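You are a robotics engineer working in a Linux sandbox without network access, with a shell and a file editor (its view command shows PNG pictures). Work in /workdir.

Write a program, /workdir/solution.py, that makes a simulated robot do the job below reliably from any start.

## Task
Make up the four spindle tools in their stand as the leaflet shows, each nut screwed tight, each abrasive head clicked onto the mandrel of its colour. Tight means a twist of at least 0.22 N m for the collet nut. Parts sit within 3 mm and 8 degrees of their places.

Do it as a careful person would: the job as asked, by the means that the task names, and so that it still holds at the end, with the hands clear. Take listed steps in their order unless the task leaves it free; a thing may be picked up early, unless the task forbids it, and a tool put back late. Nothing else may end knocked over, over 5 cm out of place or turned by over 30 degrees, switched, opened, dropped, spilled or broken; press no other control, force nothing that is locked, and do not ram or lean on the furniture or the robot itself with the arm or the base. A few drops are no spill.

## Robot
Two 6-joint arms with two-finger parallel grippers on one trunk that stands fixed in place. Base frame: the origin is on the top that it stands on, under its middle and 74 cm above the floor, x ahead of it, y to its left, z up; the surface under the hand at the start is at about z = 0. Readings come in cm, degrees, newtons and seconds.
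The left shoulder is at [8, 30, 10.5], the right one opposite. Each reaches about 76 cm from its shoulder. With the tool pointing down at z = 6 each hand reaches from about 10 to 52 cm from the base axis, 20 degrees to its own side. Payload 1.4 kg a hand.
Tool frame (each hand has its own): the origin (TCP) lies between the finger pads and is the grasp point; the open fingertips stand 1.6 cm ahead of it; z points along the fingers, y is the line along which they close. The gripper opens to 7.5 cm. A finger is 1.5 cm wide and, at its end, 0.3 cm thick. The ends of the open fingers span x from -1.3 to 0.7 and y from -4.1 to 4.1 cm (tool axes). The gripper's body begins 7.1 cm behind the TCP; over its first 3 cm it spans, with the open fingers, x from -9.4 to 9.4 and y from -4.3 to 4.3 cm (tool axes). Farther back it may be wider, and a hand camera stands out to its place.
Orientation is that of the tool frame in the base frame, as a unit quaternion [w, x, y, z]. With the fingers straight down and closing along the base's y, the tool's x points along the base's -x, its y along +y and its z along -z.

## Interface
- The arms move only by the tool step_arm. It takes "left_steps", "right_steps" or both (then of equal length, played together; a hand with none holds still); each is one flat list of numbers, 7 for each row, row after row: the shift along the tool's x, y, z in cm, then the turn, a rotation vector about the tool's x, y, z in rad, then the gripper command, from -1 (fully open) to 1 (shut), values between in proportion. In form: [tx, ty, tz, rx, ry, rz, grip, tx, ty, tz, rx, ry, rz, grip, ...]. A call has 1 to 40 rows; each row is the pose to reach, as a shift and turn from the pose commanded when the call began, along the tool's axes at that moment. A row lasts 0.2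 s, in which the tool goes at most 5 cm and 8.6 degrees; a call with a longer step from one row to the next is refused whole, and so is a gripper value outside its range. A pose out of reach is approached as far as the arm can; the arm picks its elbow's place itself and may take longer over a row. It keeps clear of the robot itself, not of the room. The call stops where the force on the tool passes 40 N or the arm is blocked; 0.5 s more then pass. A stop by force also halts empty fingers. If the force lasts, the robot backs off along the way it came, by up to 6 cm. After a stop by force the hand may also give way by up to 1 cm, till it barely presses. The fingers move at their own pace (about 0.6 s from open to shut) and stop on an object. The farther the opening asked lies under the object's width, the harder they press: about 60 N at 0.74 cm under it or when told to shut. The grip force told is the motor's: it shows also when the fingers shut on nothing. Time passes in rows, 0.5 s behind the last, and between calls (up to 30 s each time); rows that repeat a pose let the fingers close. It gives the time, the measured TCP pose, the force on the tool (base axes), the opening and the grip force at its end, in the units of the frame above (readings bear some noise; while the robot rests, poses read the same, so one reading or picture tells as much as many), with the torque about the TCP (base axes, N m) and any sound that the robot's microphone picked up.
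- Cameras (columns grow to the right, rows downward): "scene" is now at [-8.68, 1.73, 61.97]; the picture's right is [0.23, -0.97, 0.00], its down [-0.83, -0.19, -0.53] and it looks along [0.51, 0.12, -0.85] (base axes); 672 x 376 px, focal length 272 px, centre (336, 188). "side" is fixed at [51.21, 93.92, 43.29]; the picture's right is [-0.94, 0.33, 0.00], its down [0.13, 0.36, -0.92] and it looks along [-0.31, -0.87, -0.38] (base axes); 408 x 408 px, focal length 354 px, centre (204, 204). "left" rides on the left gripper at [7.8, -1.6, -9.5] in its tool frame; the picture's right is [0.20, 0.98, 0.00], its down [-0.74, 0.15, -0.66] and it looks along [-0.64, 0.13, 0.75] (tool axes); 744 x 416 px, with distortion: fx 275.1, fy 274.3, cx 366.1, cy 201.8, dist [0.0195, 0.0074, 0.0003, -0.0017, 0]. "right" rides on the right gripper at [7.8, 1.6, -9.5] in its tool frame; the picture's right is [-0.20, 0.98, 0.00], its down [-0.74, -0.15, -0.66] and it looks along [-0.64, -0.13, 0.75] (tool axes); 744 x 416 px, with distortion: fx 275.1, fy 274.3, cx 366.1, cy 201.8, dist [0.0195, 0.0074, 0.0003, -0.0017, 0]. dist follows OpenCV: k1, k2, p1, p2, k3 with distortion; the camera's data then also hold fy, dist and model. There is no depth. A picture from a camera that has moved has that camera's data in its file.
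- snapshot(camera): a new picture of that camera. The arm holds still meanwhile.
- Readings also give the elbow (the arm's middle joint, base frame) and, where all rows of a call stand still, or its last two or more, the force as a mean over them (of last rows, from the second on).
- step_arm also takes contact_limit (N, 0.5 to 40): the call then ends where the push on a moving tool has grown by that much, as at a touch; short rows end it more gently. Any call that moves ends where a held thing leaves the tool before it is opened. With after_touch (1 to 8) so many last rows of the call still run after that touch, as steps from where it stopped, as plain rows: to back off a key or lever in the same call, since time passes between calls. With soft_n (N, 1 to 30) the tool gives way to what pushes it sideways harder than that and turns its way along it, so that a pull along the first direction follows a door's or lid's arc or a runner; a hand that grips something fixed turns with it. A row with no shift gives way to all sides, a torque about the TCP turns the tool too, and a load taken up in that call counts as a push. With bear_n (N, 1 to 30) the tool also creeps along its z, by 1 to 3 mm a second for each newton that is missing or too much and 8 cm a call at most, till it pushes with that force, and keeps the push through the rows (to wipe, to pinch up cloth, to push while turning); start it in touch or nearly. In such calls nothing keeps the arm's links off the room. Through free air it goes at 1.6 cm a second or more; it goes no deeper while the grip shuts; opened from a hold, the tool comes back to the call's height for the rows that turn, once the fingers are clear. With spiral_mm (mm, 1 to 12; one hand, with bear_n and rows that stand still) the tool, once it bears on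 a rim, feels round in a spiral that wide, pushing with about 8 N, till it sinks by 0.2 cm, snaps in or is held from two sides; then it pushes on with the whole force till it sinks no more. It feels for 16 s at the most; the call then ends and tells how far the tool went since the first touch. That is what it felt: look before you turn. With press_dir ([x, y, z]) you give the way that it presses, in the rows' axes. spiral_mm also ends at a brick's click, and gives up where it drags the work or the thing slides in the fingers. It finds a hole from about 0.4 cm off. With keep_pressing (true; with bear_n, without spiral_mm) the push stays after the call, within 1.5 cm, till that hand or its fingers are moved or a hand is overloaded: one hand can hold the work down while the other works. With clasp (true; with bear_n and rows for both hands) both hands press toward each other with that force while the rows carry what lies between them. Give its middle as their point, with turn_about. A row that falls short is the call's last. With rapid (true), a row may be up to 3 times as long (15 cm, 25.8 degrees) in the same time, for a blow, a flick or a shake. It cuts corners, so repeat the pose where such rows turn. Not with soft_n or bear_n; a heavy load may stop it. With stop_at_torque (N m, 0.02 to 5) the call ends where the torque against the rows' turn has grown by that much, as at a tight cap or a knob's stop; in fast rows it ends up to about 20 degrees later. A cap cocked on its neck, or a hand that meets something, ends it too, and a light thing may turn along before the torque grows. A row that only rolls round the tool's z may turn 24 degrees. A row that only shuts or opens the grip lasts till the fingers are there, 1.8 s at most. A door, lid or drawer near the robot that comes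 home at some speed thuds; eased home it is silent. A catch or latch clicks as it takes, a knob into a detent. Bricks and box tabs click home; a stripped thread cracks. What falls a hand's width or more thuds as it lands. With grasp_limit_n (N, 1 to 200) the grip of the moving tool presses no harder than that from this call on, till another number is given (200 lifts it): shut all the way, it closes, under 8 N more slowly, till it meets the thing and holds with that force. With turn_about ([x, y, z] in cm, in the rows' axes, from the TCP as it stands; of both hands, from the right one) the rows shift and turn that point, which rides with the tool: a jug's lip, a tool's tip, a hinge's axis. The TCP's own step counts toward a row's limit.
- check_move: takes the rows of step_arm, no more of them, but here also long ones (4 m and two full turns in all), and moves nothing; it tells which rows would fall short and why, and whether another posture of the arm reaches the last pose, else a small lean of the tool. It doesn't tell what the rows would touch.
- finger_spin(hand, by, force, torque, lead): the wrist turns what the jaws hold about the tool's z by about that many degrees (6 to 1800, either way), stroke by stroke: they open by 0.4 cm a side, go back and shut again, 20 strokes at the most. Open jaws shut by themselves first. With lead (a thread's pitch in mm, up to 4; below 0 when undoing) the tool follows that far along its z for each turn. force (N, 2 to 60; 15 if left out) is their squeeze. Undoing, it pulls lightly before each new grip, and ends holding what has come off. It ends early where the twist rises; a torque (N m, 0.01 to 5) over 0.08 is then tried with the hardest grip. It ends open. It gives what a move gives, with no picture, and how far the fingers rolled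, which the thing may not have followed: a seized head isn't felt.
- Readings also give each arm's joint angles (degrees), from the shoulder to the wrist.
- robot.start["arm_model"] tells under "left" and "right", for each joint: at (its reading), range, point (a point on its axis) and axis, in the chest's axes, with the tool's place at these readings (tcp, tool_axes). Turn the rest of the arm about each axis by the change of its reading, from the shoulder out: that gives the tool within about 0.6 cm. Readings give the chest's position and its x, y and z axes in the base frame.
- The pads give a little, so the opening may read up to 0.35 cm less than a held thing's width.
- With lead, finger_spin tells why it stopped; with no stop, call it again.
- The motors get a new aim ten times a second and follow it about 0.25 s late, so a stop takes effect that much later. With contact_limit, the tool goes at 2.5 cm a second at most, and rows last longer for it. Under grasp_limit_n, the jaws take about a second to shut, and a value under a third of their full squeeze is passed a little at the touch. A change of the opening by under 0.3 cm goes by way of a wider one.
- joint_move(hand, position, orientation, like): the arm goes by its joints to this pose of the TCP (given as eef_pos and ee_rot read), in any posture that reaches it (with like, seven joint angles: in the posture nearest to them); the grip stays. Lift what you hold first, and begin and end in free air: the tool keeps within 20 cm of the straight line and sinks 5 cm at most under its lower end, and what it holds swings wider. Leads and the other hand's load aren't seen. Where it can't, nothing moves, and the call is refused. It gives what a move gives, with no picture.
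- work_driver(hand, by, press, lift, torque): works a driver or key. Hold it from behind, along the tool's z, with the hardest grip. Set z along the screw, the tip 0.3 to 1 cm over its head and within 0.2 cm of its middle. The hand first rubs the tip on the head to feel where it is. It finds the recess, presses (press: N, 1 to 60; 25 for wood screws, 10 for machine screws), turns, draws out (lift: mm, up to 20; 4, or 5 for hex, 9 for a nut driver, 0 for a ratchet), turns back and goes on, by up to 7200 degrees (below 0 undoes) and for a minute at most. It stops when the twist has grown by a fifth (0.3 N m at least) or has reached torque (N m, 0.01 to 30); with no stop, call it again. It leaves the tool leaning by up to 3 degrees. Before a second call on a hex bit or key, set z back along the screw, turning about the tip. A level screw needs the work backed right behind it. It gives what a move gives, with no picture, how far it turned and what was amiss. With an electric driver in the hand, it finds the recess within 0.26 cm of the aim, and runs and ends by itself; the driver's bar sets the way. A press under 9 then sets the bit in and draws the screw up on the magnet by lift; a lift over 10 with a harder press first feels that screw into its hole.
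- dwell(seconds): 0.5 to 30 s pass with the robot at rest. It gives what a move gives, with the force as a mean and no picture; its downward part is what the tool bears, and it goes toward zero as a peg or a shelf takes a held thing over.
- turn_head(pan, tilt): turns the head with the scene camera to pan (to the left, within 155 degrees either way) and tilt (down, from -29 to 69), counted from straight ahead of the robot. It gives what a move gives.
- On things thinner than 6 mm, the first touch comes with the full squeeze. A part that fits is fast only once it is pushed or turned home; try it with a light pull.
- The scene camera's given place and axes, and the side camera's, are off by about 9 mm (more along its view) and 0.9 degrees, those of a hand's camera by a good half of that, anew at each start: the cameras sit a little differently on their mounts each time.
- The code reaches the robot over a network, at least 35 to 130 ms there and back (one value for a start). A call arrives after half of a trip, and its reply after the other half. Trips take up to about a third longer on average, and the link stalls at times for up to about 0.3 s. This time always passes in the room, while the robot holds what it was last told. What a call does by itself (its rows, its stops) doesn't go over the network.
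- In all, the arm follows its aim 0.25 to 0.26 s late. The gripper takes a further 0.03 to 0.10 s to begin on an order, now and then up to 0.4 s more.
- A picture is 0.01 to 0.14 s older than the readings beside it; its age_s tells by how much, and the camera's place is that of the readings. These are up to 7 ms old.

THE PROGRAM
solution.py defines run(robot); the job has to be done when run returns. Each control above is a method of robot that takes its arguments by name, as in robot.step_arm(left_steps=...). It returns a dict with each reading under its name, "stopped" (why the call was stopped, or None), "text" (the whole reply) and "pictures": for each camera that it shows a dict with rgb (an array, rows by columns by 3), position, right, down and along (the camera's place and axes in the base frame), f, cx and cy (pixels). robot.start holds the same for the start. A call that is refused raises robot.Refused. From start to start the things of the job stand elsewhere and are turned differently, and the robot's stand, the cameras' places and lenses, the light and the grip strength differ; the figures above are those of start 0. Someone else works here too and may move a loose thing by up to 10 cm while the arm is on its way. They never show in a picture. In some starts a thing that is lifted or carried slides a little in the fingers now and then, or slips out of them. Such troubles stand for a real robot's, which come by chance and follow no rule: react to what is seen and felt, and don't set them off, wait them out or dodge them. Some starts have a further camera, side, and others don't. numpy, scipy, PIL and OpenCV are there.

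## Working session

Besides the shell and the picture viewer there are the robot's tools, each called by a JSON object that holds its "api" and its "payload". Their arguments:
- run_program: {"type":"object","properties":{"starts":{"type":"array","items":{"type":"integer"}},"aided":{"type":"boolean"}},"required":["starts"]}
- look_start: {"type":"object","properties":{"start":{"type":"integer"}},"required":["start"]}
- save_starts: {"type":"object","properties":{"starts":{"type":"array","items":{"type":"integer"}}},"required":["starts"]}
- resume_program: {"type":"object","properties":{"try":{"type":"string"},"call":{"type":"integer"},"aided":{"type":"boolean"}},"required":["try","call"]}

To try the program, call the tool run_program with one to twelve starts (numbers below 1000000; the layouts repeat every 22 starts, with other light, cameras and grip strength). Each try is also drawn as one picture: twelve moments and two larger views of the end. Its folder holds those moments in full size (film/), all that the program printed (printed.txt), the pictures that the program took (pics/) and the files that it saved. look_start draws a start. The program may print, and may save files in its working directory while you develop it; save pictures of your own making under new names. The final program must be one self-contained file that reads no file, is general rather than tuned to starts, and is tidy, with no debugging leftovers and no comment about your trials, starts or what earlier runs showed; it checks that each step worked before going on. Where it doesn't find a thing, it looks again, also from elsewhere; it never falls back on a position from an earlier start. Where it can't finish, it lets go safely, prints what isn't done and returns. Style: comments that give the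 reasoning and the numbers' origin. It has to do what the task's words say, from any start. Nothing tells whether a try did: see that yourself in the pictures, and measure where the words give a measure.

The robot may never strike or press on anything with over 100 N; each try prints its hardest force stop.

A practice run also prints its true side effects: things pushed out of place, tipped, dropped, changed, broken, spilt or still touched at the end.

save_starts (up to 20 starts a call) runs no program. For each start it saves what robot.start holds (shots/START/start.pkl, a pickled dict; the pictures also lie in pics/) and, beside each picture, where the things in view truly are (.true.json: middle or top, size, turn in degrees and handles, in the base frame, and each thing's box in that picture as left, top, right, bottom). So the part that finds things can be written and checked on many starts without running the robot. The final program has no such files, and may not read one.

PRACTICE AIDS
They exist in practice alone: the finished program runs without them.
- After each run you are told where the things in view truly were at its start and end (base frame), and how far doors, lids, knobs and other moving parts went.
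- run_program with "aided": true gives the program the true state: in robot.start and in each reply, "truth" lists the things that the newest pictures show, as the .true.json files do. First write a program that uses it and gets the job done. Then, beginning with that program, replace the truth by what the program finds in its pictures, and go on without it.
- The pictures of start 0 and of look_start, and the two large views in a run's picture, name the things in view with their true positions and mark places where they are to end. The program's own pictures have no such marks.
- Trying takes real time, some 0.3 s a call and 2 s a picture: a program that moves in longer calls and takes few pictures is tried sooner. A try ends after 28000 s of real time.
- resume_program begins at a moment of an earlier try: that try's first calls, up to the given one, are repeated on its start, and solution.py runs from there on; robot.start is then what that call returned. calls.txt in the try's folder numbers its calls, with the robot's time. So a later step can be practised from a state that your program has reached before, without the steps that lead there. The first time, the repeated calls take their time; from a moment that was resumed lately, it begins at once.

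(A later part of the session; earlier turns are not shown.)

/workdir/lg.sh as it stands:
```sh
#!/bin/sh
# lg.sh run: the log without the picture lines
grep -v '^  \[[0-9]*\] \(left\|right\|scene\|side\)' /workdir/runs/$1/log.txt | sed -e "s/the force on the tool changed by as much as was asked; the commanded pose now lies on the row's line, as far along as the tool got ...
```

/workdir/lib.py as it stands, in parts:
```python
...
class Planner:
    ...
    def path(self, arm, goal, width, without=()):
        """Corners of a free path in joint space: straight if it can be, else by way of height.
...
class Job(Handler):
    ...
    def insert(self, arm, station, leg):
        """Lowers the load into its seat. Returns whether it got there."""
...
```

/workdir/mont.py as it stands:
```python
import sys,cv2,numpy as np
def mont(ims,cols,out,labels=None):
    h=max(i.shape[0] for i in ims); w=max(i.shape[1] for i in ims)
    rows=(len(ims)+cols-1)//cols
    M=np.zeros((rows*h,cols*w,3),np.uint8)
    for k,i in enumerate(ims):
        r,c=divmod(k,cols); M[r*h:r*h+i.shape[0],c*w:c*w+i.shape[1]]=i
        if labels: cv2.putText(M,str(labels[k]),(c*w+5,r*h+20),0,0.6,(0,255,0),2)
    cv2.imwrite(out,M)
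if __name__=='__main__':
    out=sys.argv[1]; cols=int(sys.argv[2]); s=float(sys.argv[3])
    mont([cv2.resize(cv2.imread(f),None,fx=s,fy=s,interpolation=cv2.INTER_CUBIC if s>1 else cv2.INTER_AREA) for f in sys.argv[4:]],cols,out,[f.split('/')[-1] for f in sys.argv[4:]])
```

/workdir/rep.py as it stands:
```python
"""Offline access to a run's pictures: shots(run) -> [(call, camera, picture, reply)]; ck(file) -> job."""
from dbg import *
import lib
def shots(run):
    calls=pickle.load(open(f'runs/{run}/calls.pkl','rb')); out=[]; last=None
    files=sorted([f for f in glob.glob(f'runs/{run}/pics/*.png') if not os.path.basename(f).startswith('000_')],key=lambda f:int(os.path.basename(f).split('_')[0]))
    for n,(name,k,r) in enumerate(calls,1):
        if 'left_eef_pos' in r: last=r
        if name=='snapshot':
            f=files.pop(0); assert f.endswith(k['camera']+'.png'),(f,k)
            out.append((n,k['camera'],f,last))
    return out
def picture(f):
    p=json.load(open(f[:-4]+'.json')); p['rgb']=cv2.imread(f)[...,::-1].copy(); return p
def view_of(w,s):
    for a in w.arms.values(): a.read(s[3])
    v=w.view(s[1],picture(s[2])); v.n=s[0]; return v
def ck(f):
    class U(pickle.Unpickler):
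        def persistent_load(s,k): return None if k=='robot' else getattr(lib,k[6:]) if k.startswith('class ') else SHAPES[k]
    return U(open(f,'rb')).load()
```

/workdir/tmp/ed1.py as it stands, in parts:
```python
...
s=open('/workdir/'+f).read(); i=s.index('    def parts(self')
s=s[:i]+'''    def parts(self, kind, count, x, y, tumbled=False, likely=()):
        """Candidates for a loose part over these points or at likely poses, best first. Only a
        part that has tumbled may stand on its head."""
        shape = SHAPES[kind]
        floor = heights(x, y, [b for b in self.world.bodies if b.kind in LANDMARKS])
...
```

```bash
cd /workdir; ./lg.sh 021_start2 330 | grep -v CHECKPOINT | head -90
```

```text
  search chuck 4s (39,-9,0.0) t0 g607 m2.8 s0.66 | (21,-3,-0.0) t0 g529 m2.9 s0.62 | (57,30,-0.0) t0 g334 m2.0 s0.73 | (26,-18,-0.0) t0 g621 m2.7 s0.45 | (26,-18,-0.0) t0 g599 m2.5 s0.45 | (36,-6,0.7) t35 g379 m2.2 s0.31 | (37,-6,0.6) t37 g368 m1.9 s0.26
  search flap wheel 2s (19,-54,-0.0) t0 g422 m3.1 s0.56 | (18,-56,1.2) t60 g352 m2.6 s0.34 | (45,-16,2.1) t83 g60 m0.5 s0.25
  search disc pad 2s (43,-18,-0.0) t0 g462 m3.3 s0.87 | (45,-17,0.8) t59 g416 m2.9 s0.41 | (44,-19,0.3) t28 g312 m2.1 s0.43
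  search nut 3s (19,-45,0.0) t0 g322 m2.9 s0.73 | (37,-54,0.0) t0 g280 m2.6 s0.72 | (25,-36,-0.0) t0 g382 m2.9 s0.60 | (48,-39,-0.0) t0 g309 m2.7 s0.57 | (26,-18,3.4) t37 g297 m2.0 s0.38 | (49,-39,2.1) t88 g239 m2.3 s0.29 | (18,-45,2.1) t82 g237 m2.7 s0.25
  search collet 2s (13,22,0.0) t0 g113 m2.8 s0.95 | (45,-7,-0.0) t0 g225 m3.1 s0.83 | (35,31,-0.0) t0 g156 m2.7 s0.90 | (11,-2,0.0) t0 g135 m2.9 s0.80 | (12,-0,2.1) t111 g97 m2.0 s0.50
  search felt bob 2s (32,-25,0.7) t36 g66 m6.3 s0.95 | (32,-26,0.3) t8 g37 m10.8 s0.44 | (23,29,1.0) t66 g29 m59.0 s0.03 | (21,30,-0.0) t0 g22 m11.3 s0.03
[65 t148] stock taken; missing {'chuck': 1}
[65 t148] RESTOCK {'chuck': 1} []
  search chuck 1s (26,-18,-0.0) t0 g271 m2.6 s0.79 | (26,-22,0.7) t51 g74 m0.5 s0.18 | (-6,47,0.0) t0 g62 m1.4 s0.00 | (28,-70,0.8) t9 g60 m1.2 s0.00 | (-5,45,0.6) t38 g93 m1.7 s0.00
[102 t272] stock taken; missing {}
STOCK stand (33.10,-7.84,0.00) t0.0 y-0.4 | block (36.30,19.66,-0.00) t0.0 y-0.4 | leaflet (58.32,-13.16,0.00) t0.0 y-10.6 | rack (23.80,21.21,0.00) t0.0 y0.6 | long strip (40.43,-38.22,0.00) t0.0 y-0.4 | short strip (32.40,-38.18,0.00) t0.0 y-0.5 | router bit (23.77,19.07,0.40) t0.1 y0.8 | red mandrel (23.82,14.58,0.40) t0.0 y0
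[102 t272] survey cpu 43
[102 t272] leg chuck (57.25,29.56,-0.00) t0.0 y46.7 left lean28 cost 1.2  cpu0.1
[104 t278] see chuck (57.08,29.71,0.00) t0.3 y73.8 share 0.88 of9 
[104 t278] leg chuck (57.08,29.71,0.00) t0.3 y73.8 left lean28 cost 1.2  cpu0.1
[106 t280] see chuck (57.19,29.76,0.02) t0.5 y74.1 share 0.93 of9 
[109 t285] took (3.75,-0.00,7.81) t152.3 y107.9 w3.14 F[-8.6, -0.9, 0.4] T[-0.03, -0.12, 0.0]
[111 t286] see chuck H (3.59,0.03,7.64) t153.3 y108.0 share 0.94 of0 -> (56.70,29.74,3.25) t0.3 y74.0
[113 t291] see chuck H (3.66,0.04,7.65) t152.4 y108.0 share 0.89 of0 -> (33.45,3.82,6.93) t2.6 y-0.1
[117 t294] see chuck H (3.68,0.05,7.65) t152.3 y108.2 share 0.88 of0 -> (33.05,2.92,6.41) t0.1 y-1.0
[121 t297] see chuck H (3.64,0.05,7.64) t152.8 y108.3 share 0.89 of0 -> (33.00,2.86,6.43) t0.6 y-0.2
[123 t298] see chuck H (3.65,0.06,7.64) t152.6 y108.2 share 0.89 of0 -> (33.13,2.88,6.56) t0.1 y-0.4
[124 t302] INSERT chuck True (33.27,2.92,1.40) t0.1 y-0.4 seat (33.17,2.95,1.35) t0.0 y-0.4 w3.14 F[1.6, -1.2, 0.6] T[0.16, 0.1, 0.01]
[127 t305] see chuck (33.16,2.93,1.38) t0.3 y-1.0 share 0.87 of0 
[127 t305] SEATED chuck True [-0.01 -0.02  0.03] tilt 0.3
[127 t305] leg chuck (20.90,-3.62,0.00) t0.1 y141.3 right lean28 cost 1.1  cpu0.2
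[130 t318] LOSE router bit (23.77,19.07,0.40) t0.1 y0.8
  search router bit 0s (25,17,3.4) t79 g18 m2.4 s0.15 | (24,28,0.4) t0 g10 m1.8 s0.05 | (22,21,-0.0) t0 g6 m0.6 s0.05 | (22,24,3.4) t0 g11 m1.3 s0.00 | (23,13,3.8) t0 g8 m1.2 s0.00 | (21,24,3.5) t89 g5 m1.8 s0.00 | (24,14,0.4) t0 g5 m0.8 s0.00
[130 t318] stock taken; missing {'router bit': 1}
[130 t318] LOSE red mandrel (23.82,14.58,0.40) t0.1 y0.8
  search router bit 0s (25,11,3.5) t86 g17 m2.5 s0.22 | (22,22,0.7) t0 g10 m1.2 s0.09 | (24,28,0.4) t0 g10 m1.8 s0.05 | (22,24,3.6) t0 g15 m1.6 s0.04 | (25,15,3.3) t82 g17 m2.5 s0.00
  search red mandrel 0s 
[130 t318] stock taken; missing {'router bit': 1, 'red mandrel': 1}
[130 t318] LOSE blue mandrel (23.70,23.58,0.40) t0.0 y0.7
  search router bit 0s (25,15,3.3) t89 g18 m2.7 s0.27 | (25,11,3.4) t89 g12 m2.3 s0.27 | (22,24,3.7) t0 g9 m1.0 s0.07 | (24,28,0.4) t0 g10 m1.8 s0.05
  search red mandrel 0s 
  search blue mandrel 0s (23,29,3.4) t79 g2 m0.5 s0.28
[130 t318] stock taken; missing {'router bit': 1, 'red mandrel': 1, 'blue mandrel': 1}
[130 t318] LOSE yellow mandrel (23.64,28.08,0.40) t0.0 y0.8
  search router bit 0s (25,15,3.3) t88 g16 m2.3 s0.34 | (25,12,3.4) t85 g18 m2.7 s0.24
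  search red mandrel 0s (24,28,3.4) t77 g2 m0.5 s0.20
  search blue mandrel 0s (23,28,3.4) t78 g2 m0.6 s0.33
  search yellow mandrel 0s (24,28,3.3) t74 g1 m0.7 s0.18
[130 t318] stock taken; missing {'router bit': 1, 'red mandrel': 1, 'blue mandrel': 1, 'yellow mandrel': 1}
[130 t318] see chuck (20.88,-3.61,-0.01) t0.3 y-39.1 share 0.85 of9 
[130 t318] leg chuck (20.88,-3.61,-0.01) t0.3 y-39.1 right lean28 cost 1.1  cpu0.2
TROUBLE [130] there is no sure way to the chuck
[130 t318] RESTOCK {'router bit': 1, 'red mandrel': 1, 'blue mandrel': 1, 'yellow mandrel': 1} ['(23.77,19.07,0.40) t0.1 y0.8', '(23.82,14.58,0.40) t0.1 y0.8', '(23.70,23.58,0.40) t0.0 y0.7', '(23.64,28.08,0.40) t0.0 y0.8']
  search router bit 0s (24,15,3.2) t91 g35 m1.3 s0.26 | (24,13,3.4) t90 g42 m1.5 s0.22
  search red mandrel 0s 
  search blue mandrel 0s 
  search yellow mandrel 0s 
[140 t348] stock taken; missing {'router bit': 1, 'red mandrel': 1, 'blue mandrel': 1, 'yellow mandrel': 1}
  search router bit 0s (26,15,0.5) t91 g22 m1.1 s0.91 | (26,18,0.5) t91 g26 m1.1 s0.84
  search red mandrel 0s 
  search blue mandrel 0s 
  search yellow mandrel 0s 
[155 t384] stock taken; missing {'red mandrel': 1, 'blue mandrel': 1, 'yellow mandrel': 1}
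  search red mandrel 0s (32,-31,0.6) t0 g17 m1.1 s0.62
  search blue mandrel 1s (33,-45,0.8) t0 g28 m1.2 s0.52 | (32,-40,0.8) t2 g14 m0.6 s0.46 | (32,-29,0.0) t12 g16 m1.1 s0.25 | (35,-39,0.5) t69 g20 m0.6 s0.23 | (31,-25,1.3) t83 g10 m1.0 s0.04
  search yellow mandrel 0s (32,-35,0.7) t1 g22 m1.9 s0.65
[190 t474] stock taken; missing {}
[190 t474] leg chuck (20.90,-3.64,-0.00) t0.2 y-39.0 right lean28 cost 1.1  cpu0.2
[193 t490] see chuck (20.91,-3.60,-0.01) t0.5 y-38.6 share 0.86 of9 
[195 t493] see chuck (20.92,-3.59,-0.01) t0.4 y-39.1 share 0.85 of9 
[200 t500] took (3.87,-0.00,7.83) t151.7 y-108.0 w3.14 F[-0.6, 1.0, 0.3] T[-0.01, 0.05, 0.0]
[202 t501] see chuck H (3.95,-0.03,7.89) t150.9 y-107.8 share 0.89 of0 -> (20.45,-4.28,2.59) t2.2 y-38.6
[204 t504] see chuck H (4.02,-0.01,7.85) t150.5 y-107.8 share 0.89 of0 -> (33.22,-4.64,8.00) t1.2 y-0.7
[207 t506] see chuck H (4.03,0.00,7.85) t150.4 y-107.8 share 0.85 of0 -> (33.00,-4.20,6.53) t0.4 y-0.3
[211 t509] see chuck H (4.05,0.00,7.84) t150.2 y-107.9 share 0.85 of0 -> (33.16,-4.31,6.43) t0.2 y-0.1
[212 t513] INSERT chuck True (33.15,-4.18,1.48) t0.1 y-0.2 seat (33.13,-4.24,1.35) t0.0 y-0.4 w3.14 F[-0.4, -0.7, -1.0] T[-0.04, 0.07, 0.01]
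[215 t516] see chuck (33.20,-4.23,1.41) t0.4 y-1.4 share 0.9 of0 
[215 t516] SEATED chuck True [0.07 0.01 0.06] tilt 0.4
[215 t516] leg chuck (39.04,-9.37,0.00) t0.1 y-46.1 right lean28 cost 1.1  cpu0.2
[217 t520] see chuck (39.09,-9.39,-0.00) t0.2 y20.5 share 0.89 of9 
[217 t520] leg chuck (39.09,-9.39,-0.00) t0.2 y20.5 right lean22 cost 1.1  cpu0.2
[219 t524] see chuck (39.08,-9.35,-0.01) t0.2 y20.6 share 0.94 of9 
[224 t531] took (3.03,0.00,8.11) t158.1 y-158.1 w3.1 F[0.1, -0.7, 0.6] T[-0.02, -0.01, 0.06]
[226 t532] see chuck H (3.08,-0.05,8.19) t157.2 y-158.1 share 0.9 of0 -> (38.47,-9.77,2.62) t2.3 y20.8
[228 t536] see chuck H (3.05,-0.07,8.24) t157.2 y-158.2 share 0.87 of0 -> (32.82,-11.59,8.01) t0.6 y-0.0
[230 t537] see chuck H (3.05,-0.07,8.22) t157.4 y-158.3 share 0.84 of0 -> (33.01,-11.47,6.51) t0.4 y-0.4
[231 t541] INSERT chuck True (33.26,-11.50,1.32) t0.4 y-0.7 seat (33.08,-11.44,1.35) t0.0 y-0.4 w3.1 F[2.0, 2.4, 4.4] T[0.01, 0.23, 0.0]
[234 t544] see chuck (33.09,-11.40,1.35) t0.2 y-1.0 share 0.93 of0 
[234 t544] SEATED chuck True [ 0.01  0.05 -0.  ] tilt 0.2
[234 t544] leg chuck (25.66,-17.72,-0.01) t0.1 y69.6 right lean22 cost 1.2  cpu0.2
[236 t547] see chuck (25.70,-17.68,-0.02) t0.3 y152.5 share 0.84 of9 
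[236 t547] leg chuck (25.70,-17.68,-0.02) t0.3 y152.5 right lean22 cost 1.1  cpu0.2
[238 t552] see chuck (25.71,-17.74,-0.02) t0.1 y151.9 share 0.84 of9 
[241 t557] took (3.01,0.00,8.10) t158.0 y42.2 w3.14 F[-3.2, -1.6, -0.4] T[-0.01, -0.06, -0.03]
[243 t559] see chuck H (2.97,0.00,8.11) t158.0 y42.3 share 0.91 of0 -> (25.31,-17.97,2.88) t1.1 y151.9
```

View /workdir/runs/021_start6/film.png

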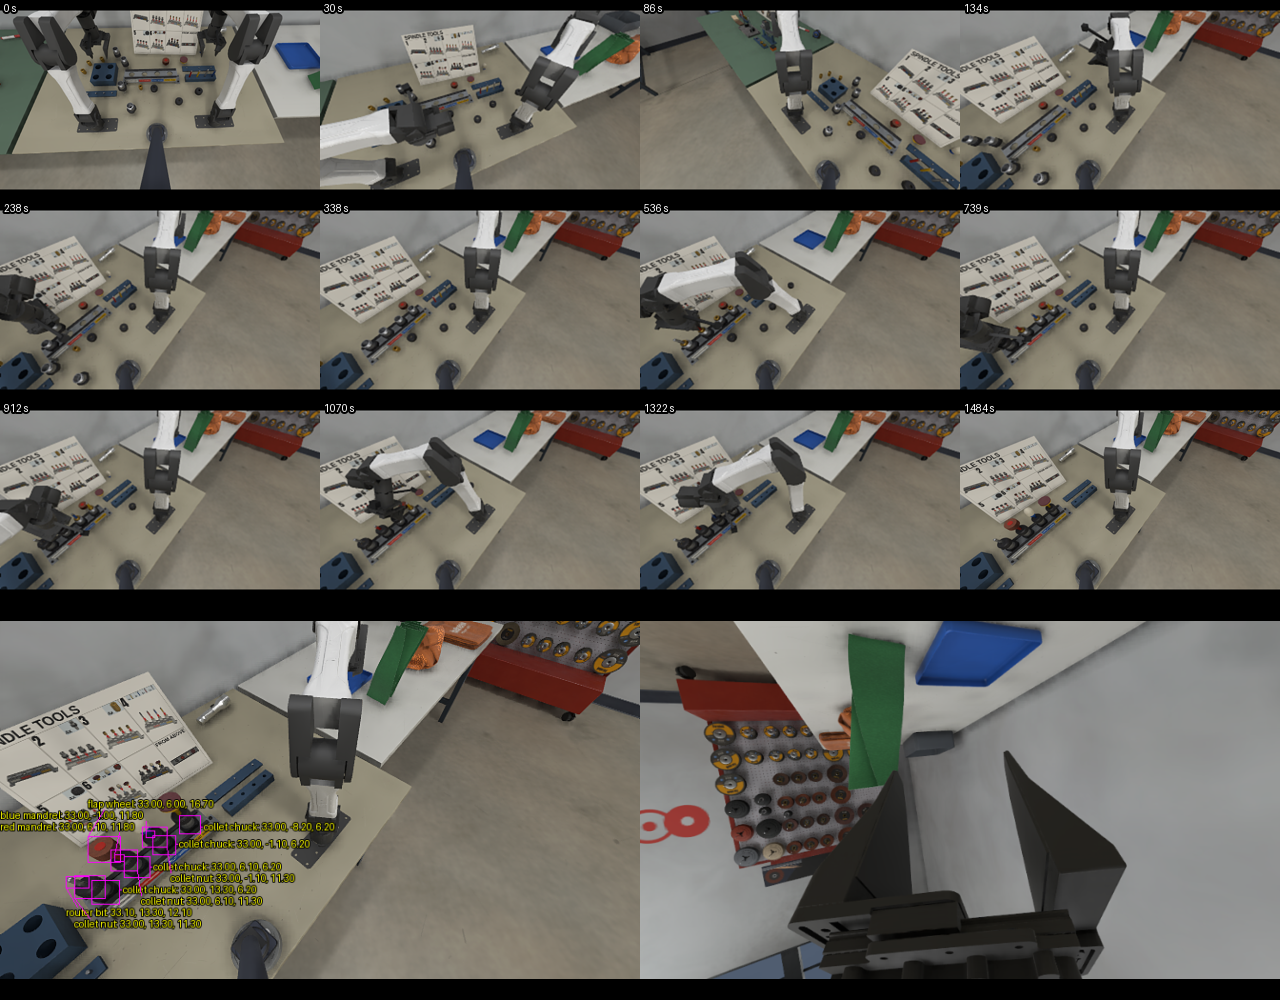

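```bash
cd /workdir; ./lg.sh 021_start2 250 | grep -v CHECKPOINT | sed -n '104,135p'; echo ======; ./lg.sh 021_start10 1500 | grep STOCK | head -1;  ./lg.sh 021_start10 200 | grep -v CHECKPOINT | grep -B12 -A6 "TROUBLE \[235\]" | head -50
```

```text
  [276] step_arm {'contact_limit': 9} stopped in row 6 (left hand): TOUCH ["stopped in row 6 (left hand): TOUCH"]
[276 t604] INSERT collet True (33.08,3.08,9.24) t0.4 y20.3 seat (33.11,2.95,8.83) t0.0 y0.0 w2.24 F[-1.0, -0.1, 1.3] T[-0.06, -0.05, 0.03]
[279 t606] see collet (33.11,2.95,8.81) t0.4 y20.3 share 0.86 of0 
[279 t606] SEATED collet True [-0.    0.   -0.02] tilt 0.4
[279 t606] leg collet (12.62,21.71,-0.01) t0.1 y74.9 right lean28 cost 1.7  cpu0.2
[283 t623] see collet (12.58,21.70,-0.01) t0.1 y74.9 share 0.92 of1 
TROUBLE [283] no free path for the right arm
[283 t623] leg collet (12.58,21.70,-0.01) t0.1 y74.9 right lean28 cost 1.7  cpu0.2
[285 t626] see collet (12.61,21.68,-0.01) t0.1 y74.9 share 0.97 of1 
TROUBLE [285] no free path for the right arm
[285 t626] leg collet (12.61,21.68,-0.01) t0.1 y74.9 right lean28 cost 1.7  cpu0.2
[287 t628] see collet (12.64,21.71,-0.01) t0.0 y74.9 share 0.91 of1 
TROUBLE [287] no free path for the right arm
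[287 t628] leg collet (12.64,21.71,-0.01) t0.0 y74.9 right lean28 cost 1.7  cpu0.2
[289 t631] see collet (12.58,21.71,-0.01) t0.0 y74.9 share 0.92 of1 
TROUBLE [289] no free path for the right arm
[289 t631] leg collet (12.58,21.71,-0.01) t0.0 y74.9 right lean28 cost 1.7  cpu0.2
[291 t634] see collet (12.64,21.72,-0.01) t0.0 y74.9 share 0.94 of1 
TROUBLE [291] no free path for the right arm
[291 t634] leg collet (12.64,21.72,-0.01) t0.0 y74.9 right lean28 cost 1.7  cpu0.2
[293 t636] see collet (12.62,21.73,-0.01) t0.0 y74.9 share 0.95 of1 
TROUBLE [293] no free path for the right arm
[293 t636] leg collet (12.62,21.73,-0.01) t0.0 y74.9 right lean28 cost 1.7  cpu0.2
[295 t638] see collet (12.61,21.66,-0.01) t0.1 y74.9 share 0.92 of1 
TROUBLE [295] no free path for the right arm
[295 t638] leg collet (12.61,21.66,-0.01) t0.1 y74.9 right lean28 cost 1.7  cpu0.2
[297 t641] see collet (12.62,21.68,-0.01) t0.0 y74.9 share 0.94 of1 
TROUBLE [297] no free path for the right arm
[297 t641] leg collet (12.62,21.68,-0.01) t0.0 y74.9 right lean28 cost 1.7  cpu0.2
[299 t644] see collet (12.62,21.73,-0.01) t0.0 y74.9 share 0.89 of1 
TROUBLE [299] no free path for the right arm
[299 t644] leg collet (12.62,21.73,-0.01) t0.0 y74.9 right lean28 cost 1.7  cpu0.2
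======
[64 t128] RESTOCK {'disc pad': 1, 'felt bob': 1} []
[213 t398] see collet (53.40,43.94,0.00) t0.1 y14.6 share 0.93 of1 
[216 t402] took (1.11,-0.00,3.46) t151.9 y-179.8 w2.22 F[-5.3, -1.0, -0.3] T[-0.05, -0.03, -0.05]
[218 t403] see collet H (1.09,-0.01,3.47) t151.6 y-179.8 share 0.97 of0 -> (53.33,43.81,2.70) t0.8 y14.5
[220 t408] see collet H (1.09,-0.01,3.46) t151.7 y-179.8 share 0.93 of0 -> (33.24,15.77,12.26) t0.6 y-40.0
[224 t410] see collet H (1.06,-0.01,3.66) t155.0 y-179.8 share 0.9 of0 -> (33.22,15.40,11.25) t3.4 y-40.2
[228 t413] see collet H (1.00,-0.01,3.53) t157.9 y-179.8 share 0.89 of0 -> (33.12,15.66,11.58) t2.6 y-39.8
[230 t415] see collet H (1.00,-0.02,3.51) t158.5 y-179.8 share 0.89 of0 -> (33.25,15.58,11.57) t1.3 y-39.8
  [231] step_arm {'contact_limit': 9} stopped in row 6 (left hand): TOUCH ["stopped in row 6 (left hand): TOUCH"]
[231 t417] INSERT collet True (33.05,15.60,9.22) t0.4 y-39.8 seat (33.17,15.54,8.82) t0.0 y0.0 w2.22 F[-5.1, 2.8, -3.0] T[-0.06, -0.07, -0.04]
[234 t420] see collet (33.14,15.53,8.79) t0.2 y-39.8 share 0.89 of0 
[234 t420] SEATED collet True [-0.03 -0.01 -0.03] tilt 0.2
[234 t420] leg collet (13.14,34.02,0.00) t0.0 y-41.8 right lean52 cost 2.5  cpu0.1
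TROUBLE [235] no free path for the right arm
[235 t426] leg collet (13.14,34.02,0.00) t0.0 y-41.8 right lean52 cost 2.5  cpu0.2
TROUBLE [235] no free path for the right arm
[235 t426] leg collet (13.14,34.02,0.00) t0.0 y-41.8 right lean52 cost 2.5  cpu0.1
TROUBLE [235] no free path for the right arm
[235 t426] leg collet (13.14,34.02,0.00) t0.0 y-41.8 right lean52 cost 2.5  cpu0.1
[237 t438] see collet (13.04,34.03,0.00) t0.0 y-41.8 share 0.86 of1 
TROUBLE [237] no free path for the right arm
[237 t438] leg collet (13.04,34.03,0.00) t0.0 y-41.8 right lean52 cost 2.5  cpu0.1
TROUBLE [237] no free path for the right arm
[237 t438] leg collet (13.04,34.03,0.00) t0.0 y-41.8 right lean52 cost 2.5  cpu0.1
```

```bash
cd /workdir; ./lg.sh 021_start8 220 | grep -v CHECKPOINT | awk '/leg collet/{f=1} f' | head -75
```

```text
[148 t278] leg collet (49.98,46.27,-0.00) t0.1 y38.4 left lean22 cost 1.6  cpu0.1
[150 t283] see collet (49.95,46.33,-0.00) t0.1 y38.4 share 0.87 of1 
[152 t285] see collet (49.93,46.35,-0.00) t0.1 y38.4 share 0.87 of1 
[157 t290] took (0.91,-0.00,3.64) t158.1 y158.6 w2.3 F[-5.0, -2.7, 0.6] T[0.03, -0.02, 0.02]
[159 t292] see collet H (0.90,-0.01,3.65) t157.7 y158.5 share 0.98 of0 -> (49.68,46.24,2.71) t0.9 y38.2
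[161 t295] see collet H (0.93,-0.02,3.63) t157.5 y158.5 share 0.97 of0 -> (33.08,28.60,12.17) t0.2 y29.7
[165 t298] see collet H (0.95,-0.02,3.62) t157.3 y158.5 share 0.99 of0 -> (32.76,28.70,11.55) t0.1 y29.5
[166 t300] INSERT collet True (32.65,28.79,9.18) t0.3 y29.7 seat (32.77,28.72,8.81) t0.0 y0.0 w2.3 F[1.0, -1.4, 5.3] T[0.03, 0.12, 0.02]
[169 t302] see collet (32.76,28.73,8.81) t0.2 y29.7 share 0.89 of0 
[169 t302] SEATED collet True [-0.02  0.01 -0.  ] tilt 0.2
[169 t302] leg collet (12.93,43.29,0.00) t0.0 y-15.2 left lean22 cost 1.7  cpu0.2
[171 t307] see collet (12.97,43.34,0.00) t0.0 y-15.2 share 0.86 of1 
[173 t310] see collet (13.03,43.39,0.00) t0.0 y-15.2 share 0.92 of1 
[177 t314] took (0.99,0.00,3.64) t157.9 y-148.3 w2.22 F[0.1, 2.3, 0.6] T[0.03, -0.02, 0.0]
[179 t315] see collet H (1.09,0.00,3.52) t157.5 y-148.2 share 0.96 of0 -> (12.72,43.20,3.16) t0.7 y-15.1
[181 t321] see collet H (1.11,0.00,3.52) t157.0 y-148.1 share 0.95 of0 -> (33.15,21.51,12.01) t0.2 y-49.5
[185 t324] see collet H (1.12,0.00,3.51) t157.0 y-148.1 share 0.97 of0 -> (32.83,21.67,11.52) t0.1 y-49.5
[186 t326] INSERT collet True (32.73,21.51,9.22) t0.2 y-49.8 seat (32.86,21.58,8.81) t0.0 y0.0 w2.22 F[3.3, 0.3, 2.2] T[0.03, 0.13, -0.03]
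[189 t329] see collet (32.85,21.59,8.82) t0.1 y-49.8 share 0.87 of0 
[189 t329] SEATED collet True [-0.01  0.01  0.01] tilt 0.1
[189 t329] leg collet (27.68,28.50,0.00) t0.0 y10.7 left lean40 cost 2.5  cpu0.3
[191 t332] see collet (27.66,28.53,0.00) t0.0 y10.7 share 0.81 of1 
[193 t334] see collet (27.63,28.51,0.00) t0.0 y10.7 share 0.86 of1 
[196 t338] took (1.59,-0.00,3.20) t139.8 y179.6 w2.26 F[1.4, 1.1, 2.3] T[0.04, 0.09, -0.03]
[198 t339] see collet H (1.62,0.01,3.37) t138.3 y179.6 share 0.71 of0 -> (27.60,28.48,2.97) t2.0 y10.6
[200 t347] see collet H (1.53,0.01,3.44) t136.8 y179.6 share 0.83 of0 -> (33.17,14.74,12.17) t1.2 y-49.1
[203 t349] see collet H (1.53,0.02,3.48) t137.9 y179.6 share 0.81 of0 -> (32.87,14.17,11.45) t1.6 y-49.3
[206 t351] see collet H (1.50,0.01,3.50) t138.7 y179.6 share 0.82 of0 -> (33.02,14.35,11.44) t1.1 y-49.1
[207 t353] INSERT collet True (33.08,14.29,9.25) t0.2 y-49.4 seat (32.94,14.32,8.81) t0.0 y0.0 w2.26 F[0.7, 0.5, 1.7] T[0.04, 0.06, 0.01]
[210 t356] see collet (32.92,14.32,8.79) t0.3 y-49.4 share 0.85 of0 
[210 t356] SEATED collet True [-0.02 -0.   -0.02] tilt 0.3
[210 t356] leg collet (13.32,16.74,-0.00) t0.0 y108.5 left lean22 cost 1.7  cpu0.2
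[212 t360] see collet (13.37,16.78,0.00) t0.0 y108.5 share 0.86 of1 
[214 t361] see collet (13.39,16.75,0.00) t0.0 y108.5 share 0.93 of1 
[219 t367] took (0.96,-0.00,3.68) t158.0 y61.7 w2.22 F[1.8, 2.2, 0.5] T[0.01, 0.0, -0.01]
[221 t368] see collet H (1.04,-0.01,3.59) t157.5 y61.8 share 0.93 of0 -> (13.26,16.71,2.92) t0.3 y108.6
[223 t372] see collet H (1.08,-0.02,3.56) t157.5 y61.8 share 0.94 of0 -> (33.16,7.20,12.28) t0.2 y70.8
[227 t375] see collet H (1.11,-0.02,3.53) t157.1 y61.8 share 0.96 of0 -> (32.89,7.13,11.46) t0.5 y70.8
[228 t377] INSERT collet True (32.78,7.18,9.21) t0.0 y70.8 seat (32.92,7.07,8.82) t0.0 y0.0 w2.22 F[3.7, -2.3, 2.1] T[0.1, 0.02, 0.0]
[231 t380] see collet (32.87,7.04,8.80) t0.2 y70.8 share 0.84 of0 
[231 t380] SEATED collet True [-0.05 -0.03 -0.02] tilt 0.2
[231 t380] leg router bit (32.65,-13.81,0.36) t0.5 y0.6 left lean28 cost 2.0  cpu0.1
[233 t382] see router bit (32.63,-13.80,0.36) t0.6 y0.6 share 0.93 of1 
[235 t384] see router bit (32.59,-13.77,0.34) t0.7 y0.6 share 0.9 of1 
[238 t388] took (2.62,0.00,5.70) t152.0 y117.0 w0.87 F[3.7, -7.4, 1.1] T[0.05, -0.02, -0.03]
[240 t390] see router bit H (2.47,0.01,5.46) t150.1 y116.8 share 0.83 of0 -> (32.62,-13.88,5.30) t0.6 y0.5
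[242 t395] see router bit H (2.49,0.01,5.40) t149.0 y116.7 share 0.8 of0 -> (32.67,28.51,13.03) t1.7 y59.4
[244 t396] see router bit H (2.24,0.03,5.02) t147.3 y116.3 share 0.78 of0 -> (32.77,28.78,13.11) t2.1 y59.8
  [245] step_arm {'contact_limit': 9} stopped in row 12 (left hand): TOUCH ["stopped in row 12 (left hand): TOUCH"]
[245 t400] press from (32.72,28.67,8.54) t0.2 y59.7 w0.87 F[1.4, 0.3, 5.4] T[-0.02, 0.22, 0.03]
[246 t402] pressed (8, None) (32.80,28.68,8.45) t0.3 y59.6 w0.87 F[-6.7, 0.3, 6.6] T[-0.03, 0.32, -0.02]
[246 t402] press from (32.80,28.68,8.45) t0.3 y59.6 w0.87 F[-6.7, 0.3, 6.6] T[-0.03, 0.32, -0.02]
[247 t405] pressed (8, None) (32.79,28.59,8.44) t0.3 y59.5 w0.87 F[-1.7, 1.9, 10.8] T[0.01, 0.46, 0.03]
[247 t405] INSERT router bit False (32.79,28.59,8.44) t0.3 y59.5 seat (32.78,28.72,7.63) t0.0 y0.0 w0.87 F[-1.7, 1.9, 10.8] T[0.01, 0.46, 0.03]
[250 t407] see router bit H (2.02,0.04,4.39) t147.2 y116.4 share 0.89 of0 -> (32.66,28.78,13.32) t0.3 y59.8
[254 t410] see router bit H (1.85,0.03,4.23) t147.0 y116.4 share 0.88 of0 -> (32.71,28.76,12.73) t0.6 y59.7
  [255] step_arm {'contact_limit': 9} stopped in row 10 (left hand): TOUCH ["stopped in row 10 (left hand): TOUCH"]
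[255 t413] press from (32.70,28.69,9.40) t0.1 y59.6 w0.87 F[-3.5, 0.2, -0.4] T[0.02, 0.1, 0.0]
  [256] step_arm {'bear_n': 8, 'press_dir': [0.5461439091705318, 0.018839967123523926, 0.8374794839963031], 'spiral_mm': 3} None ['the left tool went since the first touch: [-0.07, -0.02, -0.01]']
[256 t430] pressed (8, 3) (32.75,28.64,9.33) t2.6 y59.2 w0.87 F[1.6, 1.0, 9.9] T[0.04, 0.31, -0.04]
[256 t430] press from (32.75,28.64,9.33) t2.6 y59.2 w0.87 F[1.6, 1.0, 9.9] T[0.04, 0.31, -0.04]
  [257] step_arm {'bear_n': 8, 'press_dir': [0.5823949392448952, 0.014276175368141145, 0.812780613424553], 'spiral_mm': 3} None ['the left tool went since the first touch: [-0.12, -0.01, 0.0]']
[257 t447] pressed (8, 3) (32.78,28.74,9.32) t5.2 y60.2 w0.87 F[1.8, -1.6, 10.4] T[0.12, 0.29, -0.03]
[257 t447] INSERT router bit False (32.78,28.74,9.32) t5.2 y60.2 seat (32.78,28.72,7.63) t0.0 y0.0 w0.87 F[1.8, -1.6, 10.4] T[0.12, 0.29, -0.03]
[262 t450] see router bit H (1.92,0.05,4.17) t146.2 y116.2 share 0.85 of0 -> (32.60,28.77,12.59) t0.8 y59.8
[266 t453] see router bit H (1.91,0.06,4.11) t146.0 y116.2 share 0.79 of0 -> (32.68,28.74,12.53) t0.3 y60.1
  [267] step_arm {'contact_limit': 9} stopped in row 9 (left hand): TOUCH ["stopped in row 9 (left hand): TOUCH"]
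[267 t456] press from (32.85,28.79,9.49) t0.2 y60.2 w0.87 F[-3.6, 0.6, -2.1] T[-0.01, -0.08, 0.04]
  [268] step_arm {'bear_n': 8, 'press_dir': [0.5600962666705782, 0.02488500299258545, 0.8280536870805777], 'spiral_mm': 3} None ['the left tool went since the first touch: [-0.05, -0.01, -0.02]']
[268 t473] pressed (8, 3) (32.91,28.79,9.38) t2.6 y59.8 w0.87 F[0.0, -0.7, 11.4] T[0.06, 0.29, -0.01]
[268 t473] press from (32.91,28.79,9.38) t2.6 y59.8 w0.87 F[0.0, -0.7, 11.4] T[0.06, 0.29, -0.01]
  [269] step_arm {'bear_n': 8, 'press_dir': [0.5958753572306805, 0.016494717708868387, 0.8029075182939273], 'spiral_mm': 3} None ['the left tool went since the first touch: [-0.05, 0.06, 0.0]']
[269 t490] pressed (8, 3) (32.92,28.77,9.35) t3.6 y59.4 w0.87 F[-2.5, -0.1, 10.3] T[0.11, 0.35, 0.03]
[269 t490] INSERT router bit False (32.92,28.77,9.35) t3.6 y59.4 seat (32.78,28.72,7.63) t0.0 y0.0 w0.87 F[-2.5, -0.1, 10.3] T[0.11, 0.35, 0.03]
TROUBLE [270] the router bit would not go in
```

```bash
cd /workdir; cat > crop.py <<'E'
"""crop.py run x0 y0 x1 y1 scale cols calls... : overlays (1.5x coords /1.5) side by side -> tmp/a.png"""
import sys,glob,cv2
from mont import mont
run=sys.argv[1]; x0,y0,x1,y1=[int(1.5*float(a)) for a in sys.argv[2:6]]; s=float(sys.argv[6])/1.5; cols=int(sys.argv[7]); C=sys.argv[8:]
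mont([cv2.resize(cv2.imread(glob.glob(f'runs/{run}/o{int(c):04d}_*.jpg')[0])[y0:y1,x0:x1],None,fx=s,fy=s,interpolation=cv2.INTER_CUBIC if s>1 else cv2.INTER_AREA) for c in C],cols,'tmp/a.png',C)
E
cat > tmp/t10.py <<'E'
import sys; sys.path.insert(0,'/workdir')
from rep import *
S={s[0]:s for s in shots('021_start8')}
mont([cv2.resize(cv2.imread(S[n][2])[0:300,280:460],None,fx=2.2,fy=2.2,interpolation=cv2.INTER_CUBIC) for n in (240,242,244,254)],4,'tmp/b.png')
E
python tmp/t10.py; python crop.py 021_start8 280 0 460 300 2.2 4 240 242 244 254; python -c "
import cv2,numpy as np
a=cv2.imread('tmp/a.png');b=cv2.imread('tmp/b.png');w=min(a.shape[1],b.shape[1]);cv2.imwrite('tmp/a.png',np.vstack([b[:,:w],a[:,:w]]))"
```

```text
(no output)
```

View /workdir/tmp/a.png

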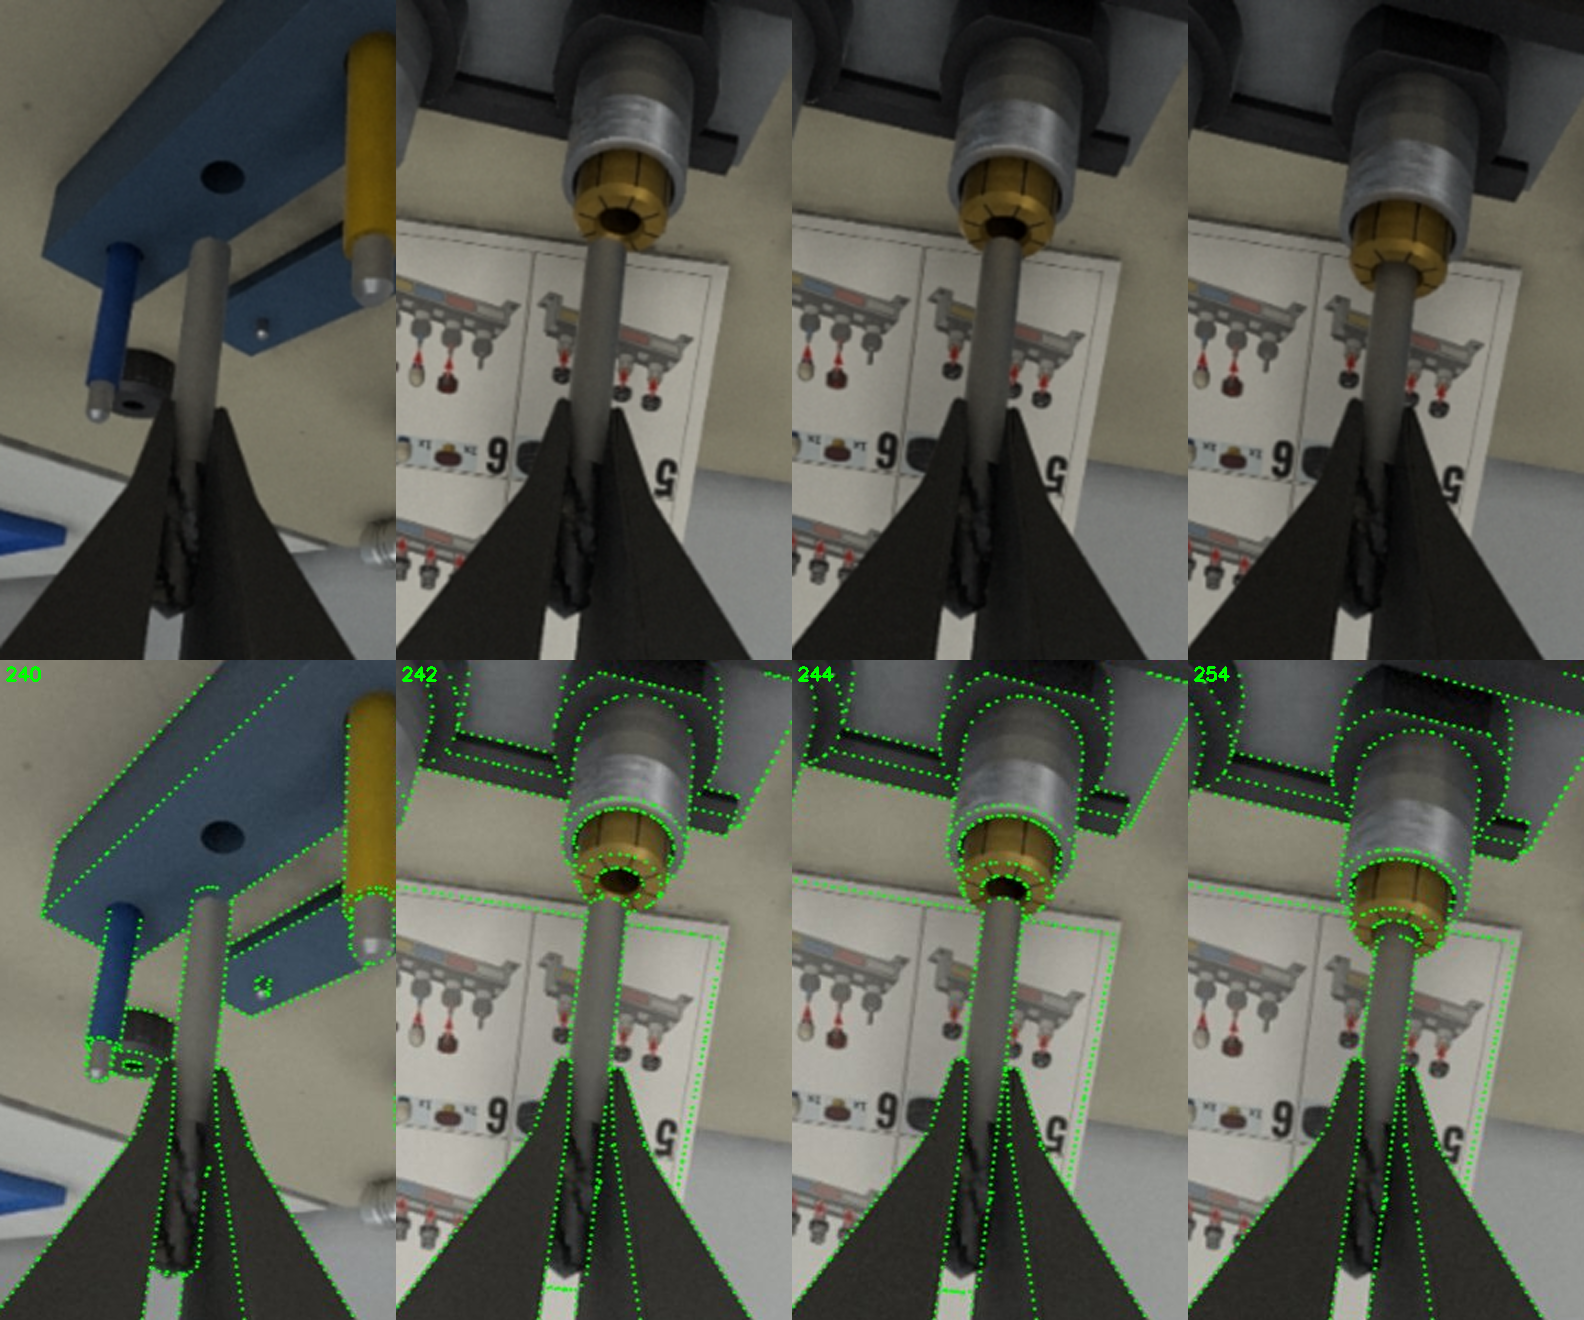

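```bash
cd /workdir; for s in 6 2 8 10; do ls -l --time-style=+%T runs/021_start$s/o0006_scene.jpg runs/021_start$s/calls.pkl runs/021_start$s/film.png| awk '{printf $6" "}'; echo; done; du -sh runs; df -h . | tail -1; ./lg.sh 021_start8 200 | grep -v CHECKPOINT | awk '/TROUBLE \[318/{f=1} f' | grep -v "twist\|^  \[" | head -48;  for s in 6 8 10; do grep -m1 STOCK runs/021_start$s/log.txt | cut -c1-260; done
```

```text
02:50:07 00:00:00 02:27:23 
02:36:42 00:00:00 02:27:21 
02:59:04 00:00:00 02:27:22 
02:41:20 00:00:00 02:27:23 
772M	runs
/dev/vda        252G  2.5G   79G   4% /
TROUBLE [318] the router bit would not go in
[323 t654] leg router bit (16.97,6.74,0.00) t0.0 y-100.4 left lean22 cost 1.9  cpu0.2
[325 t657] see router bit (16.27,7.21,9.00) t180.0 y-100.4 share 0.68 of2 
[325 t657] leg router bit (16.27,7.21,9.00) t180.0 y-100.4 left lean20 cost inf  cpu5.1
TROUBLE [325] there is no sure way to the router bit
[325 t657] leg router bit (16.27,7.21,9.00) t180.0 y-100.4 left lean20 cost inf  cpu0.1
[325 t657] leg red mandrel (32.53,-4.83,0.44) t0.2 y0.6 left lean22 cost 1.9  cpu0.2
[327 t665] see red mandrel (32.52,-4.87,0.45) t0.6 y0.6 share 0.81 of1 
[329 t667] see red mandrel (32.51,-4.83,0.46) t0.4 y0.6 share 1.0 of1 
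[334 t672] took (2.11,-0.00,5.90) t157.9 y127.9 w0.86 F[-0.2, 0.4, -0.4] T[-0.01, 0.0, 0.0]
[336 t674] see red mandrel H (1.91,-0.00,6.09) t160.1 y128.3 share 0.78 of0 -> (32.69,-4.89,4.25) t1.5 y0.7
[338 t678] see red mandrel H (1.95,0.02,6.00) t158.2 y127.9 share 0.85 of0 -> (32.83,21.30,13.48) t2.0 y29.6
[342 t681] see red mandrel H (1.96,0.03,6.07) t157.2 y127.7 share 0.87 of0 -> (32.98,21.66,12.60) t1.0 y29.8
[344 t682] see red mandrel H (1.93,0.04,6.17) t156.6 y127.6 share 0.83 of0 -> (32.91,21.71,12.52) t0.8 y29.8
[347 t684] see red mandrel H (1.92,0.04,6.19) t156.2 y127.5 share 0.93 of0 -> (32.84,21.59,12.52) t0.5 y29.6
[348 t686] press from (32.84,21.59,11.93) t0.2 y29.7 w0.86 F[-4.3, 1.1, -3.9] T[0.02, -0.01, -0.01]
[349 t692] pressed (8, 3) (33.09,21.57,7.55) t1.1 y30.0 w0.86 F[2.3, -1.2, 5.5] T[0.08, 0.09, 0.02]
[349 t692] INSERT red mandrel True (33.09,21.57,7.55) t1.1 y30.0 seat (32.87,21.57,7.63) t0.0 y0.0 w0.86 F[2.3, -1.2, 5.5] T[0.08, 0.09, 0.02]
[352 t694] see red mandrel (32.87,21.56,7.56) t0.1 y30.0 share 0.93 of0 
[352 t694] SEATED red mandrel True [ 0.   -0.01 -0.07] tilt 0.1
[352 t694] leg router bit (16.27,7.21,9.00) t180.0 y-100.4 left lean20 cost inf  cpu0.1
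[352 t694] leg blue mandrel (32.76,-18.37,0.39) t0.2 y0.6 left lean40 cost 2.1  cpu0.1
[354 t699] see blue mandrel (32.75,-18.44,0.39) t0.4 y0.6 share 0.95 of1 
[356 t701] see blue mandrel (32.75,-18.41,0.41) t0.4 y0.6 share 0.98 of1 
[361 t707] took (3.86,0.00,5.11) t139.7 y113.8 w0.86 F[0.1, 0.4, 1.8] T[0.08, 0.06, -0.05]
[363 t708] see blue mandrel H (3.97,0.03,4.98) t138.3 y113.4 share 0.86 of0 -> (32.43,-18.02,3.94) t2.5 y0.5
[365 t713] see blue mandrel H (3.77,0.06,5.15) t138.9 y113.7 share 0.98 of0 -> (33.19,14.12,13.47) t0.8 y10.5
[368 t715] see blue mandrel H (3.78,0.06,5.18) t138.0 y113.3 share 0.91 of0 -> (32.96,14.40,12.55) t0.9 y10.5
[369 t718] INSERT blue mandrel True (33.01,14.15,7.64) t0.3 y10.1 seat (32.95,14.33,7.64) t0.0 y0.0 w0.86 F[3.4, -2.6, 2.7] T[0.04, 0.05, 0.03]
[372 t721] see blue mandrel (32.96,14.33,7.60) t0.4 y10.1 share 0.94 of0 
[372 t721] SEATED blue mandrel True [ 0.02  0.   -0.04] tilt 0.4
[372 t721] leg router bit (16.27,7.22,9.00) t180.0 y-100.4 left lean20 cost inf  cpu0.1
[372 t721] leg yellow mandrel (32.57,-9.32,0.42) t0.5 y0.6 right lean34 cost 2.1  cpu0.1
[375 t733] LOSE router bit (16.27,7.22,9.00) t180.0 y-100.4
  search router bit 0s (15,15,0.6) t93 g12 m2.8 s0.46 | (15,12,0.5) t81 g17 m2.6 s0.45 | (15,11,9.4) t177 g6 m1.0 s0.45 | (15,13,0.0) t0 g8 m1.3 s0.00
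[375 t733] stock taken; missing {'router bit': 1}
[375 t733] see yellow mandrel (32.61,-9.31,0.43) t0.6 y0.6 share 0.87 of1 
TROUBLE [375] there is no sure way to the yellow mandrel
[375 t733] RESTOCK {'router bit': 1} ['(16.27,7.22,9.00) t180.0 y-100.4']
  search router bit 0s 
[385 t767] stock taken; missing {'router bit': 1}
  search router bit 1s (-6,21,-0.0) t0 g46 m1.9 s0.00 | (-7,17,0.0) t0 g40 m1.6 s0.00 | (-6,22,10.3) t171 g38 m1.9 s0.00
[402 t819] stock taken; missing {'router bit': 1}
  search router bit 2s (49,27,0.6) t88 g68 m2.0 s0.45 | (48,36,0.5) t87 g80 m2.4 s0.33 | (42,-46,10.0) t156 g76 m3.2 s0.12 | (46,-47,10.3) t166 g82 m3.4 s0.11 | (43,-47,10.6) t160 g78 m3.3 s0.10
[436 t896] stock taken; missing {'router bit': 1}
  search router bit 1s (48,35,0.5) t87 g75 m2.4 s0.44 | (48,37,0.5) t88 g82 m2.6 s0.30 | (55,-47,0.4) t15 g61 m3.5 s0.13 | (51,-47,0.7) t23 g62 m3.6 s0.06 | (17,-46,10.2) t178 g40 m3.0 s0.04
[470 t984] stock taken; missing {'router bit': 1}
[470 t984] leg yellow mandrel (32.56,-9.34,0.48) t0.4 y0.6 right lean34 cost 2.0  cpu0.1
STOCK stand (33.04,2.58,0.00) t0.0 y0.1 | block (35.99,30.12,0.00) t0.0 y0.2 | leaflet (54.17,-7.30,0.00) t0.0 y-2.1 | rack (32.62,-26.96,0.00) t0.0 y0.1 | long strip (40.64,-27.76,0.00) t0.0 y0.1 | short strip (23.96,31.59,-0.00) t0.0 y0.2 | router bit (32.62
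STOCK stand (32.83,17.94,0.00) t0.0 y0.6 | block (35.54,45.50,0.00) t0.0 y0.6 | leaflet (50.84,16.64,0.00) t0.0 y3.9 | rack (32.65,-11.60,0.00) t0.0 y0.6 | long strip (40.68,-12.32,-0.00) t0.0 y0.6 | short strip (23.50,46.87,0.00) t0.0 y0.6 | router bit (32.67
[64 t128] RESTOCK {'disc pad': 1, 'felt bob': 1} []
```

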